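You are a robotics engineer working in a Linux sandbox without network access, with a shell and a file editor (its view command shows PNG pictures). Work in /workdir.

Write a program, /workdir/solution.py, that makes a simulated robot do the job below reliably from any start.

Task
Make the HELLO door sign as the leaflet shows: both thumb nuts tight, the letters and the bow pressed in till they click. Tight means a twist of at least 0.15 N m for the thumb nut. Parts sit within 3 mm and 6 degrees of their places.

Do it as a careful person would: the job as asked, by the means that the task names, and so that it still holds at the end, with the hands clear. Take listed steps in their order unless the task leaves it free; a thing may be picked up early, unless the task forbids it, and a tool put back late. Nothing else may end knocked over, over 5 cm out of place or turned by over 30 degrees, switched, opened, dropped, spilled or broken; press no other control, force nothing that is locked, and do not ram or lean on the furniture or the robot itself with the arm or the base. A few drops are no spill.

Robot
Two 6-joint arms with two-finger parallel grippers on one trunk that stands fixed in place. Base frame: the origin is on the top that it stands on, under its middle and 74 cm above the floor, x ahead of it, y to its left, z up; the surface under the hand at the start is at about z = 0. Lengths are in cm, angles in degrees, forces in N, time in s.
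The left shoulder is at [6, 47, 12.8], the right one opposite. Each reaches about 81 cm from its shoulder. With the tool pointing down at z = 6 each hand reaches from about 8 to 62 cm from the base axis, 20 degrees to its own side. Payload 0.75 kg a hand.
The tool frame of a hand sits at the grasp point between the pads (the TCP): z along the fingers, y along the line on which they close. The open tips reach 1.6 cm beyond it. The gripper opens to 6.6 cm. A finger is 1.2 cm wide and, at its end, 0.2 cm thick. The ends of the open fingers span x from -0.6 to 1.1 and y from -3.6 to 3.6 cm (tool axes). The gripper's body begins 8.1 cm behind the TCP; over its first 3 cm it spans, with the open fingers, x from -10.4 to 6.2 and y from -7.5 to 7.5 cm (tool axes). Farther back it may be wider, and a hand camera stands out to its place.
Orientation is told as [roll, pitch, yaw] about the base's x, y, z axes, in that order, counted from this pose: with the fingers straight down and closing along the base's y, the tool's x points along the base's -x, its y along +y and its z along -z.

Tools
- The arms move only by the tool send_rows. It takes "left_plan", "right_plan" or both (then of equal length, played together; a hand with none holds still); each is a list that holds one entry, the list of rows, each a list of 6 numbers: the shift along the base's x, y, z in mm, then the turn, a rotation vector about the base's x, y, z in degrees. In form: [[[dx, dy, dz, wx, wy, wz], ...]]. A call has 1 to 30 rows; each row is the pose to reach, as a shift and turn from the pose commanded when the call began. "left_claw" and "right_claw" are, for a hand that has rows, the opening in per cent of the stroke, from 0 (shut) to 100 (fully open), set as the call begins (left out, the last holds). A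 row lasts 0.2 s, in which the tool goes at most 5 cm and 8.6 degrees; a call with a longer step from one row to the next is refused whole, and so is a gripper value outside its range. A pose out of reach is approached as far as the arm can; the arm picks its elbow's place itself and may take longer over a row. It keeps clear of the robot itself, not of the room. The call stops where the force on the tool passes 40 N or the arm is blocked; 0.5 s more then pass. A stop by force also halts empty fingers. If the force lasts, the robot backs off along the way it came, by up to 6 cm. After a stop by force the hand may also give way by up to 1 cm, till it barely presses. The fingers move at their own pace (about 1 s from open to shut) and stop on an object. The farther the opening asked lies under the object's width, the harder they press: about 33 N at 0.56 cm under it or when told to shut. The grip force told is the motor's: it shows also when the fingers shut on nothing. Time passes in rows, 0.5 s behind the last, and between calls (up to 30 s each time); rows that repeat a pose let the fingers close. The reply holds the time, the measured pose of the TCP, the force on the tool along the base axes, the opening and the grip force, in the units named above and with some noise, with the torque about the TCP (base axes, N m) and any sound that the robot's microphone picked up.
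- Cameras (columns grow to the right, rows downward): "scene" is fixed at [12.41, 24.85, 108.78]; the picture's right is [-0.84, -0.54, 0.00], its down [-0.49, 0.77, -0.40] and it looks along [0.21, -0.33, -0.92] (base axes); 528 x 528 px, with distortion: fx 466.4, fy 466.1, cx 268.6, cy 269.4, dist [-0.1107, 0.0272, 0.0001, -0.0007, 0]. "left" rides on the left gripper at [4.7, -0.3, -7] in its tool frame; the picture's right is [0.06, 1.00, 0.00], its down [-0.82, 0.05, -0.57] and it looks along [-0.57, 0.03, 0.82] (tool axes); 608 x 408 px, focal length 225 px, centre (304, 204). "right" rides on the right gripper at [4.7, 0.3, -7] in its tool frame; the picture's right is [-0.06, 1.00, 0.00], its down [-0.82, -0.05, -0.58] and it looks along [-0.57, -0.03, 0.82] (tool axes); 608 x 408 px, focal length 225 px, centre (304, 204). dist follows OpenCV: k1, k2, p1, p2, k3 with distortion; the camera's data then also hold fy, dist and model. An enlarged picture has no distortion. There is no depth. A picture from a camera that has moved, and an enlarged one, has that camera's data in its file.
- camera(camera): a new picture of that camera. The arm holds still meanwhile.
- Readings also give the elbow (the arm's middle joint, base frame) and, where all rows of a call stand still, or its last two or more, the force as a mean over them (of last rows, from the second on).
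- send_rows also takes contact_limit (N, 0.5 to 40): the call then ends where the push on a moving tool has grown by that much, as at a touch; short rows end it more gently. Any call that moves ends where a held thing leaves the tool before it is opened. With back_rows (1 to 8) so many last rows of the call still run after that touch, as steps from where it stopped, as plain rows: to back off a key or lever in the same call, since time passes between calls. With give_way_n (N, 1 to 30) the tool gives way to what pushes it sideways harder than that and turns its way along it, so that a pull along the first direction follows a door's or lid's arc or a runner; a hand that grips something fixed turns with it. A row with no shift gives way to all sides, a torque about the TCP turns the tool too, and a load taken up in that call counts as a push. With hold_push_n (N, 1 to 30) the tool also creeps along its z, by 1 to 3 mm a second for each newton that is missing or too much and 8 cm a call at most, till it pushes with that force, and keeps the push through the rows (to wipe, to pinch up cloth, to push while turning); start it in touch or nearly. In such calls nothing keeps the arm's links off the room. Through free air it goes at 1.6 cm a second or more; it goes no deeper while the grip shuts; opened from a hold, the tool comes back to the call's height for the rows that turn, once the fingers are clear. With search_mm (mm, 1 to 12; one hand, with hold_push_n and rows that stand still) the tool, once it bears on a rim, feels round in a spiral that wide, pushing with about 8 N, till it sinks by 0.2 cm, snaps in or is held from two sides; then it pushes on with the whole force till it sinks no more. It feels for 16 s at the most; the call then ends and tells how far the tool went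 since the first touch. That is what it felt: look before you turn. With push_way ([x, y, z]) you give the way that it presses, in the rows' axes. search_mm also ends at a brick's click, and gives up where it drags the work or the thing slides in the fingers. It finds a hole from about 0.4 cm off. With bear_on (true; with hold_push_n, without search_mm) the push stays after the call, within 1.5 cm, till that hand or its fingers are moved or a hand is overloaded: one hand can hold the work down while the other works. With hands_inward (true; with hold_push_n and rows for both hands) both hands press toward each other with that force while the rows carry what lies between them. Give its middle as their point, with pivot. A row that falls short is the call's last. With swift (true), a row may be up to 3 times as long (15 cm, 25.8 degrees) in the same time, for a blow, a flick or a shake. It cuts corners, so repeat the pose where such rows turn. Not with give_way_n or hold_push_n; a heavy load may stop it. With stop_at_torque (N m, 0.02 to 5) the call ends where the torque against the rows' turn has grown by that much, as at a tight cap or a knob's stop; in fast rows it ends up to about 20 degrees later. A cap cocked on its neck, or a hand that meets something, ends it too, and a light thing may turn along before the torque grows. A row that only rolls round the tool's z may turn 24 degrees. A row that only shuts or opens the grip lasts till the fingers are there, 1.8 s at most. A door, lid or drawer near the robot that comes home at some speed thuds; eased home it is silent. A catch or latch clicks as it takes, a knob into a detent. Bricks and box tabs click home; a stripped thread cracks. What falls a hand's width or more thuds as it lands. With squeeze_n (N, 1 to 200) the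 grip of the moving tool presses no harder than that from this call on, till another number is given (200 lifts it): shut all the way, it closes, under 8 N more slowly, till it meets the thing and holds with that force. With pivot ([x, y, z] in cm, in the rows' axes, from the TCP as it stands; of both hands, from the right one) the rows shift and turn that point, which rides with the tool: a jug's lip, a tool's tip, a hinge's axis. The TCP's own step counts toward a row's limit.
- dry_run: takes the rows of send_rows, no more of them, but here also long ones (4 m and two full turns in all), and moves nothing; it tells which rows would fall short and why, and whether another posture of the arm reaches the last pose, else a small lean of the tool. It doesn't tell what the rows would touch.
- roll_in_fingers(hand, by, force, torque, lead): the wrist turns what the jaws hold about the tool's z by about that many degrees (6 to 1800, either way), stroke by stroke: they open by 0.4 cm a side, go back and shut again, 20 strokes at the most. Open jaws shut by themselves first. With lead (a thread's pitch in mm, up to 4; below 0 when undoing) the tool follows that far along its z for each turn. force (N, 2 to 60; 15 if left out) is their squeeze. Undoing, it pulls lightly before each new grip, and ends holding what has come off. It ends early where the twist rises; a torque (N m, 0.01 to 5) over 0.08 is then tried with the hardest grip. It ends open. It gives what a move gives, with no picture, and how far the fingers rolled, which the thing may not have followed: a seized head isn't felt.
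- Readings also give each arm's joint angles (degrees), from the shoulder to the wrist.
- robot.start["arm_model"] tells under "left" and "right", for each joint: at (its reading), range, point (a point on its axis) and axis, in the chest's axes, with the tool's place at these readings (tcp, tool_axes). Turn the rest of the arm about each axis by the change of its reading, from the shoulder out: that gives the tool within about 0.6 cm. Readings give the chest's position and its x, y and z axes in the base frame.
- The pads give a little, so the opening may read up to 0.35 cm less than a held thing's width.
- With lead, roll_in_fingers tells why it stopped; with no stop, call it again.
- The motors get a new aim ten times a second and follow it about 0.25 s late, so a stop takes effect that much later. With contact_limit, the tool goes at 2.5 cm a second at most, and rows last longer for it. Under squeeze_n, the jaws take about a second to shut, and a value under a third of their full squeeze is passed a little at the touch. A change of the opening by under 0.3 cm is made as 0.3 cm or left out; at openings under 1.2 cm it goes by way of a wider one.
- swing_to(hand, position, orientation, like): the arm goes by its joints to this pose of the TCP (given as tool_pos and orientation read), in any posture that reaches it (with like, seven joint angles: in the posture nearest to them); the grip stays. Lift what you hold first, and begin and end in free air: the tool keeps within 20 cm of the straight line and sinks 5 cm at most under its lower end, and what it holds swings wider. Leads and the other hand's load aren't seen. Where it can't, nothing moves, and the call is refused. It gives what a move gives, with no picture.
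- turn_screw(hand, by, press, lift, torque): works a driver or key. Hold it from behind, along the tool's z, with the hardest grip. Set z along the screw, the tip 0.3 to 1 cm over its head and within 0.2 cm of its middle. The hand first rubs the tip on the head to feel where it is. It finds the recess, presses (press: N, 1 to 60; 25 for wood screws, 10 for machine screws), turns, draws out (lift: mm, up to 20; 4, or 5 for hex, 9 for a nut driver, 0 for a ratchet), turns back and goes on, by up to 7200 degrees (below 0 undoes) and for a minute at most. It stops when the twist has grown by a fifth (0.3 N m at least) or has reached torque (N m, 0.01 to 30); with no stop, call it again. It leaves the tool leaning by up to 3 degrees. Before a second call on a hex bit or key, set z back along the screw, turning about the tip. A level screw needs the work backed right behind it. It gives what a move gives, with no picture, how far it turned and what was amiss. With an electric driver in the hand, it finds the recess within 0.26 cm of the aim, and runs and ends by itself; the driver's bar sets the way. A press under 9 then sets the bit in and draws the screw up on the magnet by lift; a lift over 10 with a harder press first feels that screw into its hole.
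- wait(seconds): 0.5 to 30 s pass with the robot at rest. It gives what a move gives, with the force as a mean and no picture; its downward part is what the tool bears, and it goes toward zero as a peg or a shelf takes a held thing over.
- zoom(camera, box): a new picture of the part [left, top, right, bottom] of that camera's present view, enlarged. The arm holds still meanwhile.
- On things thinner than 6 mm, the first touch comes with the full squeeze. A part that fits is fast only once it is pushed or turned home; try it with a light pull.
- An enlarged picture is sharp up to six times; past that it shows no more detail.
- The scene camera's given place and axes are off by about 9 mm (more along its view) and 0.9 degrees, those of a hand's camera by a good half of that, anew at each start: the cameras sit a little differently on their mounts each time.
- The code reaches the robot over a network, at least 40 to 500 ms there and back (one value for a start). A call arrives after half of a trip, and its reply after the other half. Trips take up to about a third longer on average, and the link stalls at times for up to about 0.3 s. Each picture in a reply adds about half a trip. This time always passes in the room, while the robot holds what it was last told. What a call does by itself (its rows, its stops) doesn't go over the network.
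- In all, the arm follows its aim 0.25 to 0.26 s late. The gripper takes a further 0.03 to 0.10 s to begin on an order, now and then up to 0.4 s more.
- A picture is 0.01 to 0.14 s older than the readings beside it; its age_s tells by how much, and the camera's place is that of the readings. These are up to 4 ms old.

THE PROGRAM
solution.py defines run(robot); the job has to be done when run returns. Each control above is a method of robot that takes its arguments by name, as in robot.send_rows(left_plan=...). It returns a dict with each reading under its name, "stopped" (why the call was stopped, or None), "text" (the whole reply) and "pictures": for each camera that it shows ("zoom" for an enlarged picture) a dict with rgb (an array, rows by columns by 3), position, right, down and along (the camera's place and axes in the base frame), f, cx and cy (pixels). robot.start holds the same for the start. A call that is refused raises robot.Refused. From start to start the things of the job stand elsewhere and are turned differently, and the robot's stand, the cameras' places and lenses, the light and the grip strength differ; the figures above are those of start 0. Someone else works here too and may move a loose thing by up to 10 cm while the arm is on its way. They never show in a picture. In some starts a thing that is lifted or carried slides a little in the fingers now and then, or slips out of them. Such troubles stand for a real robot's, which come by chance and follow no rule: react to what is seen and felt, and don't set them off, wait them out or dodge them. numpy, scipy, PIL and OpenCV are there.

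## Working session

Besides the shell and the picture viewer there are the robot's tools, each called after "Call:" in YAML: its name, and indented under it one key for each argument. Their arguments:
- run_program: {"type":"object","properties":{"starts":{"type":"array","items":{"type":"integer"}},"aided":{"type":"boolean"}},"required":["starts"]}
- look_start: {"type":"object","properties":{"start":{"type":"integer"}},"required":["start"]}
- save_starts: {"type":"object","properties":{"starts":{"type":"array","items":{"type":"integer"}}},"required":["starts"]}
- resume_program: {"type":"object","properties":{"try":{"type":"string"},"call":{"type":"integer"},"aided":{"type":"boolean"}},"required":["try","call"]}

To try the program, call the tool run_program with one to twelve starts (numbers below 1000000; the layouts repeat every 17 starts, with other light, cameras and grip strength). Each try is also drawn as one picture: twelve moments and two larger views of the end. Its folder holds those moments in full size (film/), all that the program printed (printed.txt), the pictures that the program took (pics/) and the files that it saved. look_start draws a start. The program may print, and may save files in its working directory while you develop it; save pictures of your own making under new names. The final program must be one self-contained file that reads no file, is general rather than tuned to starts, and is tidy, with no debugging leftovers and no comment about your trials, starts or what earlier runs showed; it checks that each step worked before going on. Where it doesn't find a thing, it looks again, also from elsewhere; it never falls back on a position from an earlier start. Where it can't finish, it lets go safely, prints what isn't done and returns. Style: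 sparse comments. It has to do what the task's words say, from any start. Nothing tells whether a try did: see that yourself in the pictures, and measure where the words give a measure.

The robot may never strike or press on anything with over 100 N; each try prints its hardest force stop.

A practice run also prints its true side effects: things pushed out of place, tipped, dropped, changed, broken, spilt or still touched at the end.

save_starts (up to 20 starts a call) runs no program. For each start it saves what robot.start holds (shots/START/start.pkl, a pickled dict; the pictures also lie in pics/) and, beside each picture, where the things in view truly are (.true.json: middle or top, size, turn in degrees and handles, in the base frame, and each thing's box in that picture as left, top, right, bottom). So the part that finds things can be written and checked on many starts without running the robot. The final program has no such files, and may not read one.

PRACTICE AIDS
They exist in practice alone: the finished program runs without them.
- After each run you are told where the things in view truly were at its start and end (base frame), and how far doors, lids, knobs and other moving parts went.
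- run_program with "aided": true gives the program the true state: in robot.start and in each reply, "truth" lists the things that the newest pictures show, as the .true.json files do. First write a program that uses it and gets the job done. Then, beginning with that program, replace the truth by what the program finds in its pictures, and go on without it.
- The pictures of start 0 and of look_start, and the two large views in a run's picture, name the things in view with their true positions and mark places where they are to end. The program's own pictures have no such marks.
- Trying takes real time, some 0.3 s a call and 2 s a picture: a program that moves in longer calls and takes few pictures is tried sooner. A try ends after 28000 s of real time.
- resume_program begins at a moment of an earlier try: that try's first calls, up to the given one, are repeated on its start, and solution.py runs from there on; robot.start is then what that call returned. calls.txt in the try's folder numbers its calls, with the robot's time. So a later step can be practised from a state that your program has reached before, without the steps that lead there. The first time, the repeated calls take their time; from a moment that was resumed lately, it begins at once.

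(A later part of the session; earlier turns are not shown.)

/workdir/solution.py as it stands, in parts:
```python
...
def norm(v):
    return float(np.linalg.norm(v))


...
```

View /tmp/nut120.png

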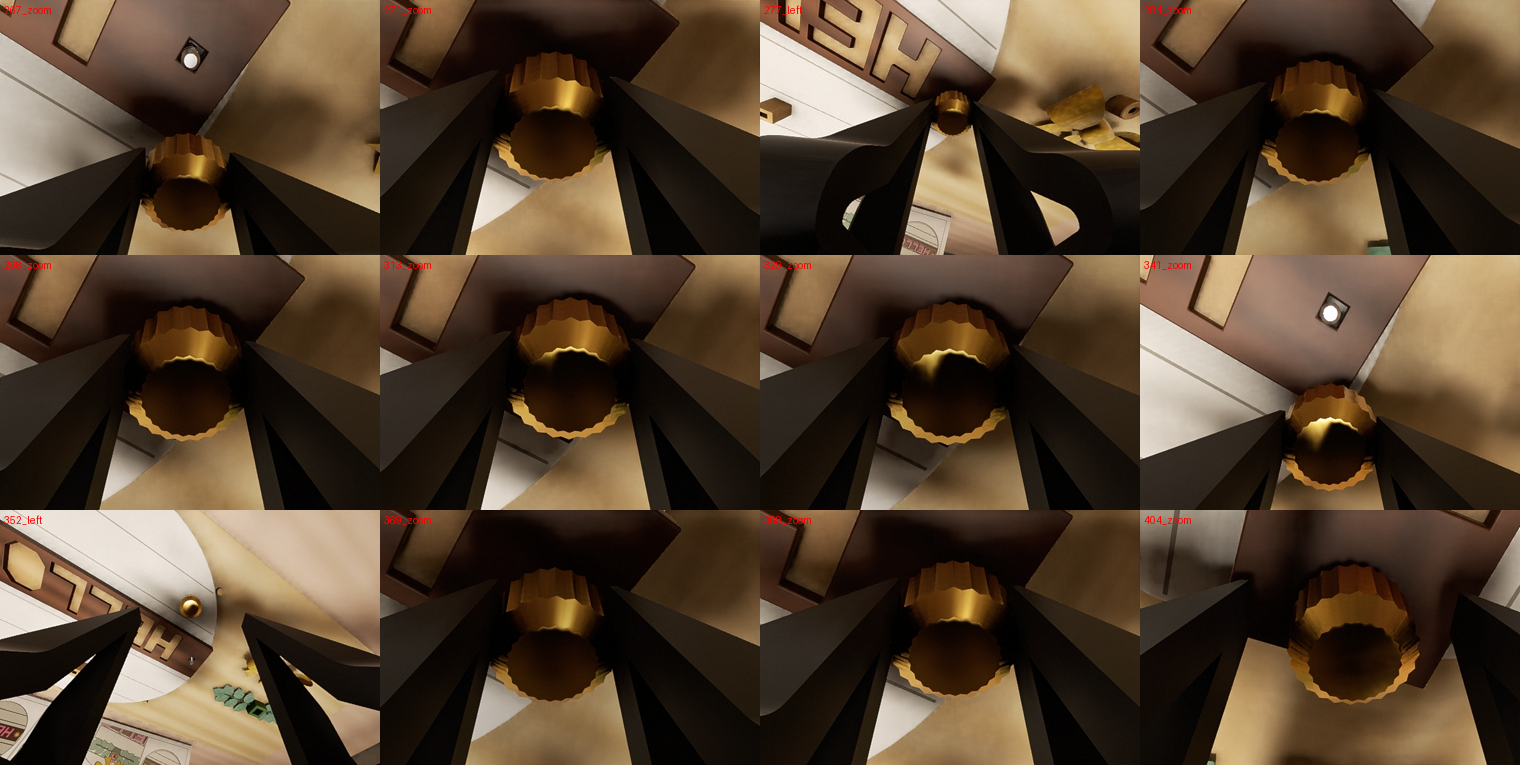

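```bash
cd /workdir && python3 - <<'E'
from PIL import Image, ImageDraw
import glob,os
def sheet(rows,out,w=304,h=204):
    n=max(len(r[1]) for r in rows)
    o=Image.new('RGB',(n*w,len(rows)*h))
    for j,(s,ks) in enumerate(rows):
        for i,k in enumerate(ks):
            f=glob.glob(f'runs/048_start{s}/pics/{k:03d}_*.png')
            if not f: continue
            im=Image.open(f[0]).convert('RGB').resize((w,h),Image.LANCZOS)
            dr=ImageDraw.Draw(im); dr.rectangle((0,0,110,13),fill=(0,0,0)); dr.text((3,1),f'{s} '+os.path.basename(f[0])[:-4],fill=(255,255,0))
            o.paste(im,(i*w,j*h))
    o.save(out)
sheet([(114,[36,52,59,70,88]),(115,[536,548,550,563,575]),(117,[237,249,251,265,275]),(119,[601,619,622,624,638])],'/tmp/s1.png')
sheet([(110,[576,580,584,587,601]),(113,[598,602,606,618,211]),(116,[573,589,594,597,610]),(112,[91,98,235,237,249])],'/tmp/s2.png')
E
for s in 114:36:75 115:536:567 117:237:265 119:601:640; do IFS=: read a b c <<< "$s"; echo -n "$a: "; ls runs/048_start$a/pics | grep png | awk -F_ -v b=$b -v c=$c '$1+0>=b && $1+0<=c' | tr '\n' ' '; echo; done
```

```text
114: 036_left.png 052_left.png 056_left.png 059_left.png 070_left.png 075_left.png 
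115: 536_right.png 538_zoom.png 548_right.png 550_right.png 553_zoom.png 563_right.png 564_zoom.png 567_right.png 
117: 237_right.png 238_zoom.png 240_zoom.png 249_right.png 251_right.png 252_zoom.png 255_zoom.png 257_zoom.png 265_right.png 
119: 601_right.png 602_zoom.png 605_zoom.png 619_right.png 620_zoom.png 622_right.png 624_right.png 625_zoom.png 627_zoom.png 638_right.png 639_zoom.png 
```

View /tmp/s1.png

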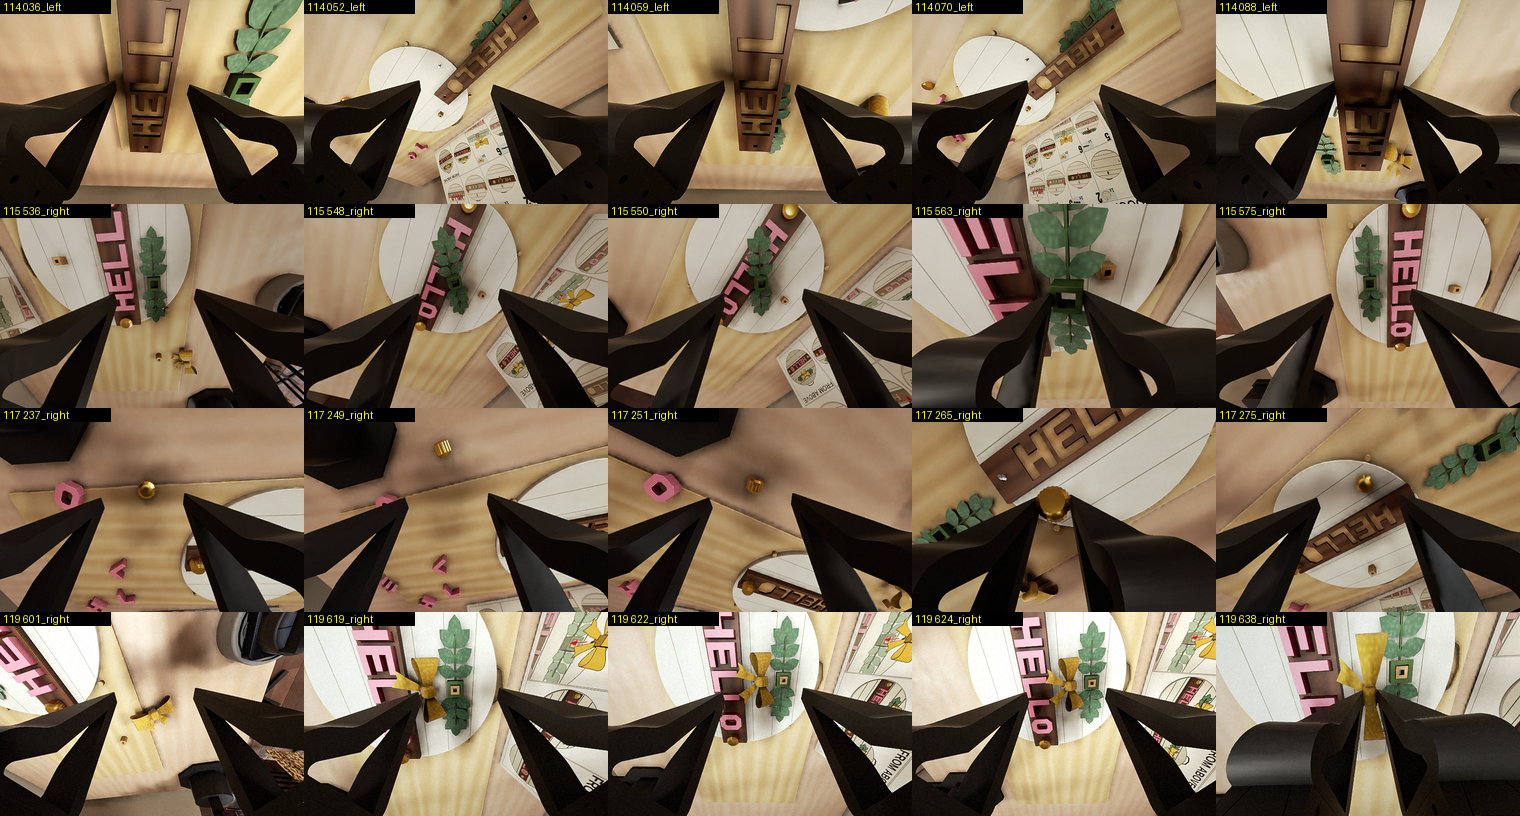

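View /tmp/s2.png

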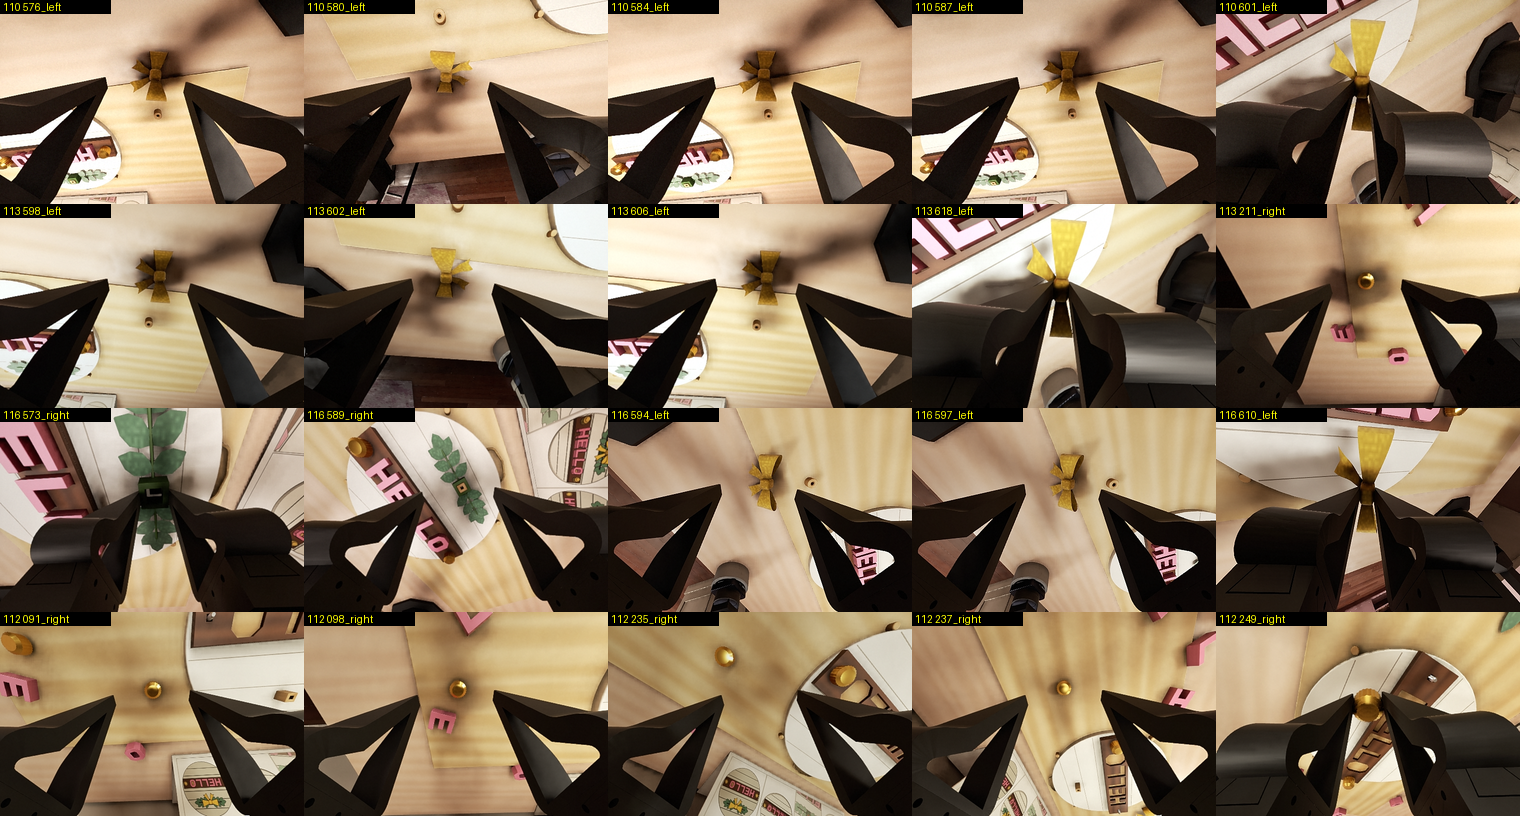

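```bash
cd /workdir && python3 - <<'E'
import numpy as np
from PIL import Image, ImageDraw
import glob
# plank, leaf, nut, nut, H, E, L, L, O, bow : x, y, turn  (true end poses from the run report)
D={109:[(35.3,-9.2,-90),(45.8,-9.2,89),(35.2,-22.3),(35.3,3.9),(35.4,-.8,90),(35.4,-5,-90),(35.3,-9.2,-90),(35.3,-13.4,-91),(35.3,-17.6,-90),(44.6,-9.3,-90)],
110:[(35.3,-8.8,-90),(45.7,-8.8,-90),(35.3,-22),(35.2,4.2),(35.3,-.4,-90),(35.3,-4.6,-89),(35.3,-8.8,-89),(35.3,-13,-90),(35.4,-17.2,-90),(44.5,-8.8,-90)],
111:[(35.6,-8.9,-90),(46,-8.9,90),(35.5,-21.9),(35.6,4.3),(35.6,-.5,-91),(35.6,-4.7,-90),(35.6,-8.9,-90),(35.6,-13.1,-90),(35.5,-17.3,-91),(44.8,-8.9,-90)],
112:[(35.2,-9.1,-90),(45.7,-9.2,-90),(35,-22.2),(35.3,4),(35.2,-.7,-91),(35.2,-4.9,-90),(35.2,-9.1,-90),(35.1,-13.3,-90),(35.1,-17.5,-91),(44.4,-9.2,-91)],
113:[(35.1,-9.1,-88),(45.6,-8.8,-88),(35.7,-22.2),(34.6,3.9),(34.8,-.7,-88),(35,-4.9,-88),(35.1,-9.1,-88),(35.3,-13.3,-87),(35.5,-17.5,-88),(44.4,-8.8,-88)],
114:[(35.1,-9.2,-87),(45.6,-8.7,-88),(35.7,-22.2),(34.6,3.9),(34.7,-.8,-88),(34.9,-5,-87),(35.1,-9.2,-88),(35.3,-13.4,-87),(35.5,-17.6,-87),(44.4,-8.7,-88)],
115:[(35.8,-9.3,-88),(46.2,-8.8,92),(36.2,-22.3),(35.2,3.8),(35.4,-.9,92),(35.6,-5.1,-88),(35.8,-9.3,-87),(35.9,-13.5,-88),(36.1,-17.7,92),(45,-8.9,-88)],
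116:[(35,-8.9,-89),(45.5,-8.8,91),(35.3,-22.1),(34.8,4.1),(34.9,-.5,-90),(35,-4.7,-89),(35,-8.9,-89),(35.1,-13.1,-89),(35.2,-17.3,-89),(44.4,-8.8,-89)],
117:[(35.1,-9,-90),(45.7,-9,90),(35.1,-22.1),(35.2,4.1),(35.1,-.6,90),(35.1,-4.8,-90),(35.1,-9,-90),(35.1,-13.2,-90),(35.1,-17.4,-91),(44.4,-9,-91)],
118:[(35.6,-9.5,-89),(46,-9.3,91),(35.6,-22.5),(35.4,3.7),(35.5,-1.1,91),(35.5,-5.3,-90),(35.6,-9.5,-89),(35.6,-13.7,-90),(35.6,-17.9,91),(44.8,-9.3,-90)],
119:[(35.6,-9.4,-89),(46.1,-9.1,92),(35.8,-22.4),(35.3,3.8),(35.5,-1,-89),(35.5,-5.2,-89),(35.6,-9.4,-89),(35.7,-13.6,-89),(35.8,-17.8,-89),(44.9,-9.1,-89)],
120:[(35.5,-9.2,-90),(46.1,-9.3,-90),(35.6,-22.4),(35.6,3.8),(35.5,-.8,90),(35.5,-5,-89),(35.5,-9.2,-90),(35.5,-13.4,-89),(35.6,-17.6,-90),(44.9,-9.2,-90)]}
N=np.array([(0,0),(10.5,0),(0,-13.1),(0,13.1),(0,8.4),(0,4.2),(0,0),(0,-4.2),(0,-8.4),(9.3,0)])
for s,v in D.items():
    P=np.array([p[:2] for p in v]); a,b=N-N.mean(0),P-P.mean(0)
    t=np.arctan2((a[:,0]*b[:,1]-a[:,1]*b[:,0]).sum(),(a*b).sum()); R=np.array([[np.cos(t),-np.sin(t)],[np.sin(t),np.cos(t)]])
    ang=[abs((p[2]+90-np.degrees(t)+90)%180-90) for p in v if len(p)==3]
    print(s,'worst mm',round(10*np.linalg.norm(b-a@R.T,axis=1).max(),1),'worst deg',round(max(ang),1))
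o=Image.new('RGB',(4*380,3*330))
for i,s in enumerate(D):
    im=Image.open(sorted(glob.glob(f'runs/048_start{s}/film/*.png'))[-1]).convert('RGB').crop((215,115,445,315)).resize((380,330),Image.LANCZOS)
    ImageDraw.Draw(im).text((4,4),str(s),fill=(255,0,0)); o.paste(im,(i%4*380,i//4*330))
o.save('/tmp/ends.png')
E
md5sum solution.py runs/048_start109/solution.py; cat runs/048_start*/printed.txt | sort | uniq -c
```

```text
109 worst mm 0.7 worst deg 0.7
110 worst mm 0.9 worst deg 0.8
111 worst mm 0.7 worst deg 0.8
112 worst mm 0.6 worst deg 0.6
113 worst mm 0.9 worst deg 0.8
114 worst mm 0.8 worst deg 0.6
115 worst mm 1.0 worst deg 0.7
116 worst mm 0.8 worst deg 1.0
117 worst mm 0.8 worst deg 0.9
118 worst mm 0.9 worst deg 0.6
119 worst mm 1.0 worst deg 0.8
120 worst mm 0.9 worst deg 1.0
3939038e20307dc71f62f1d2c10f9575  solution.py
3939038e20307dc71f62f1d2c10f9575  runs/048_start109/solution.py
     12 The sign is made.
```

View /tmp/ends.png

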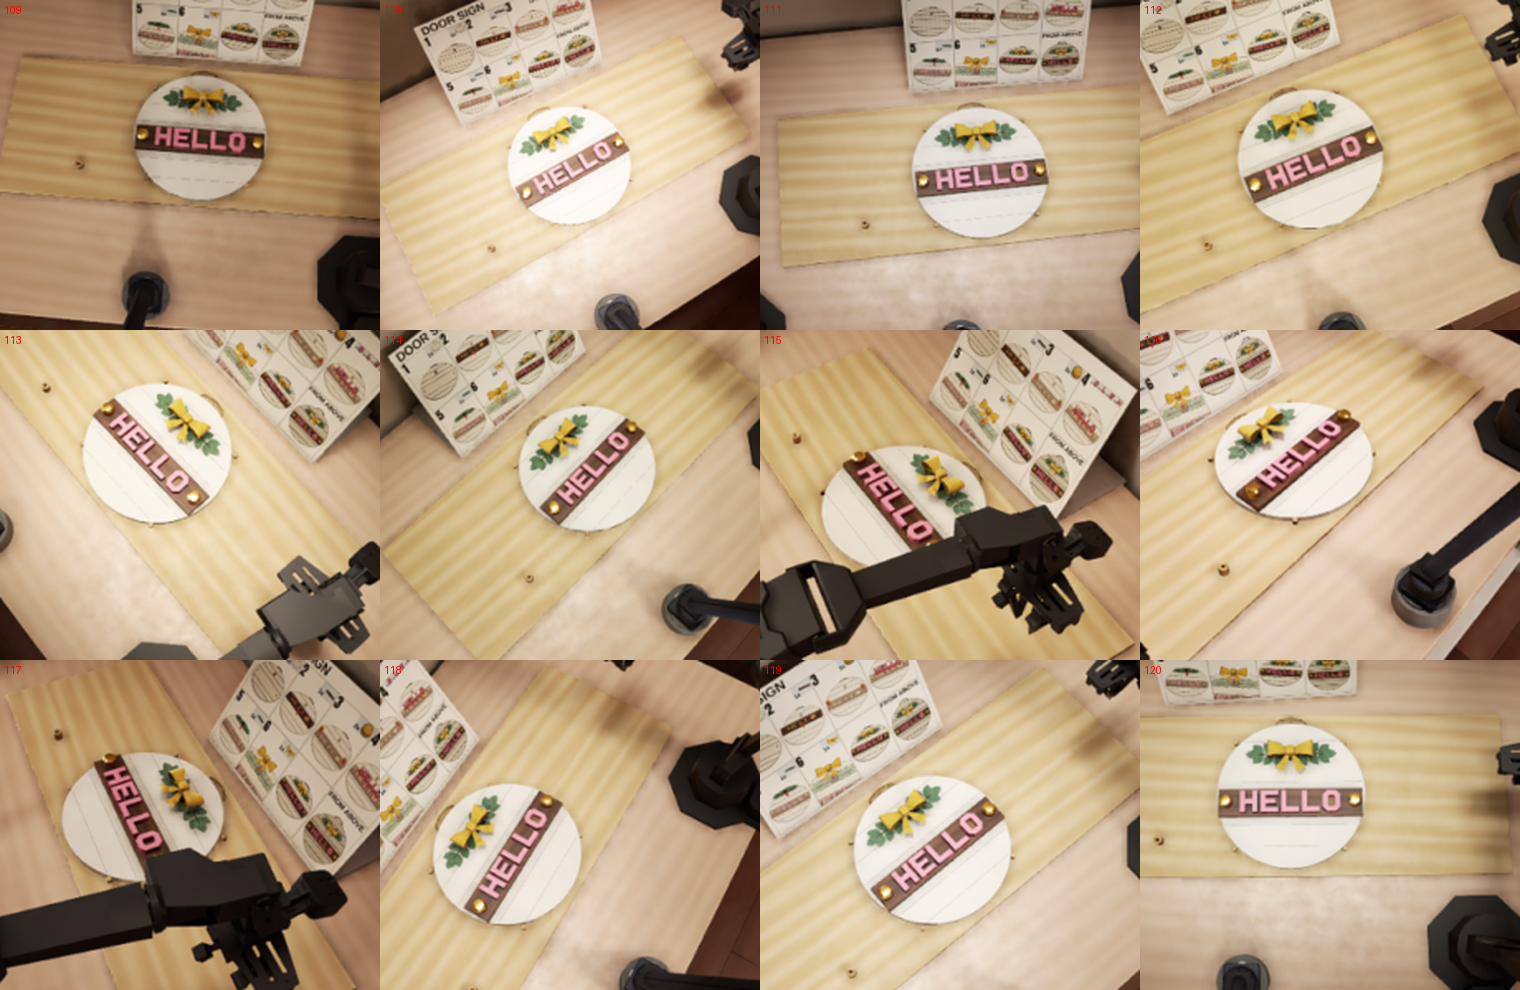

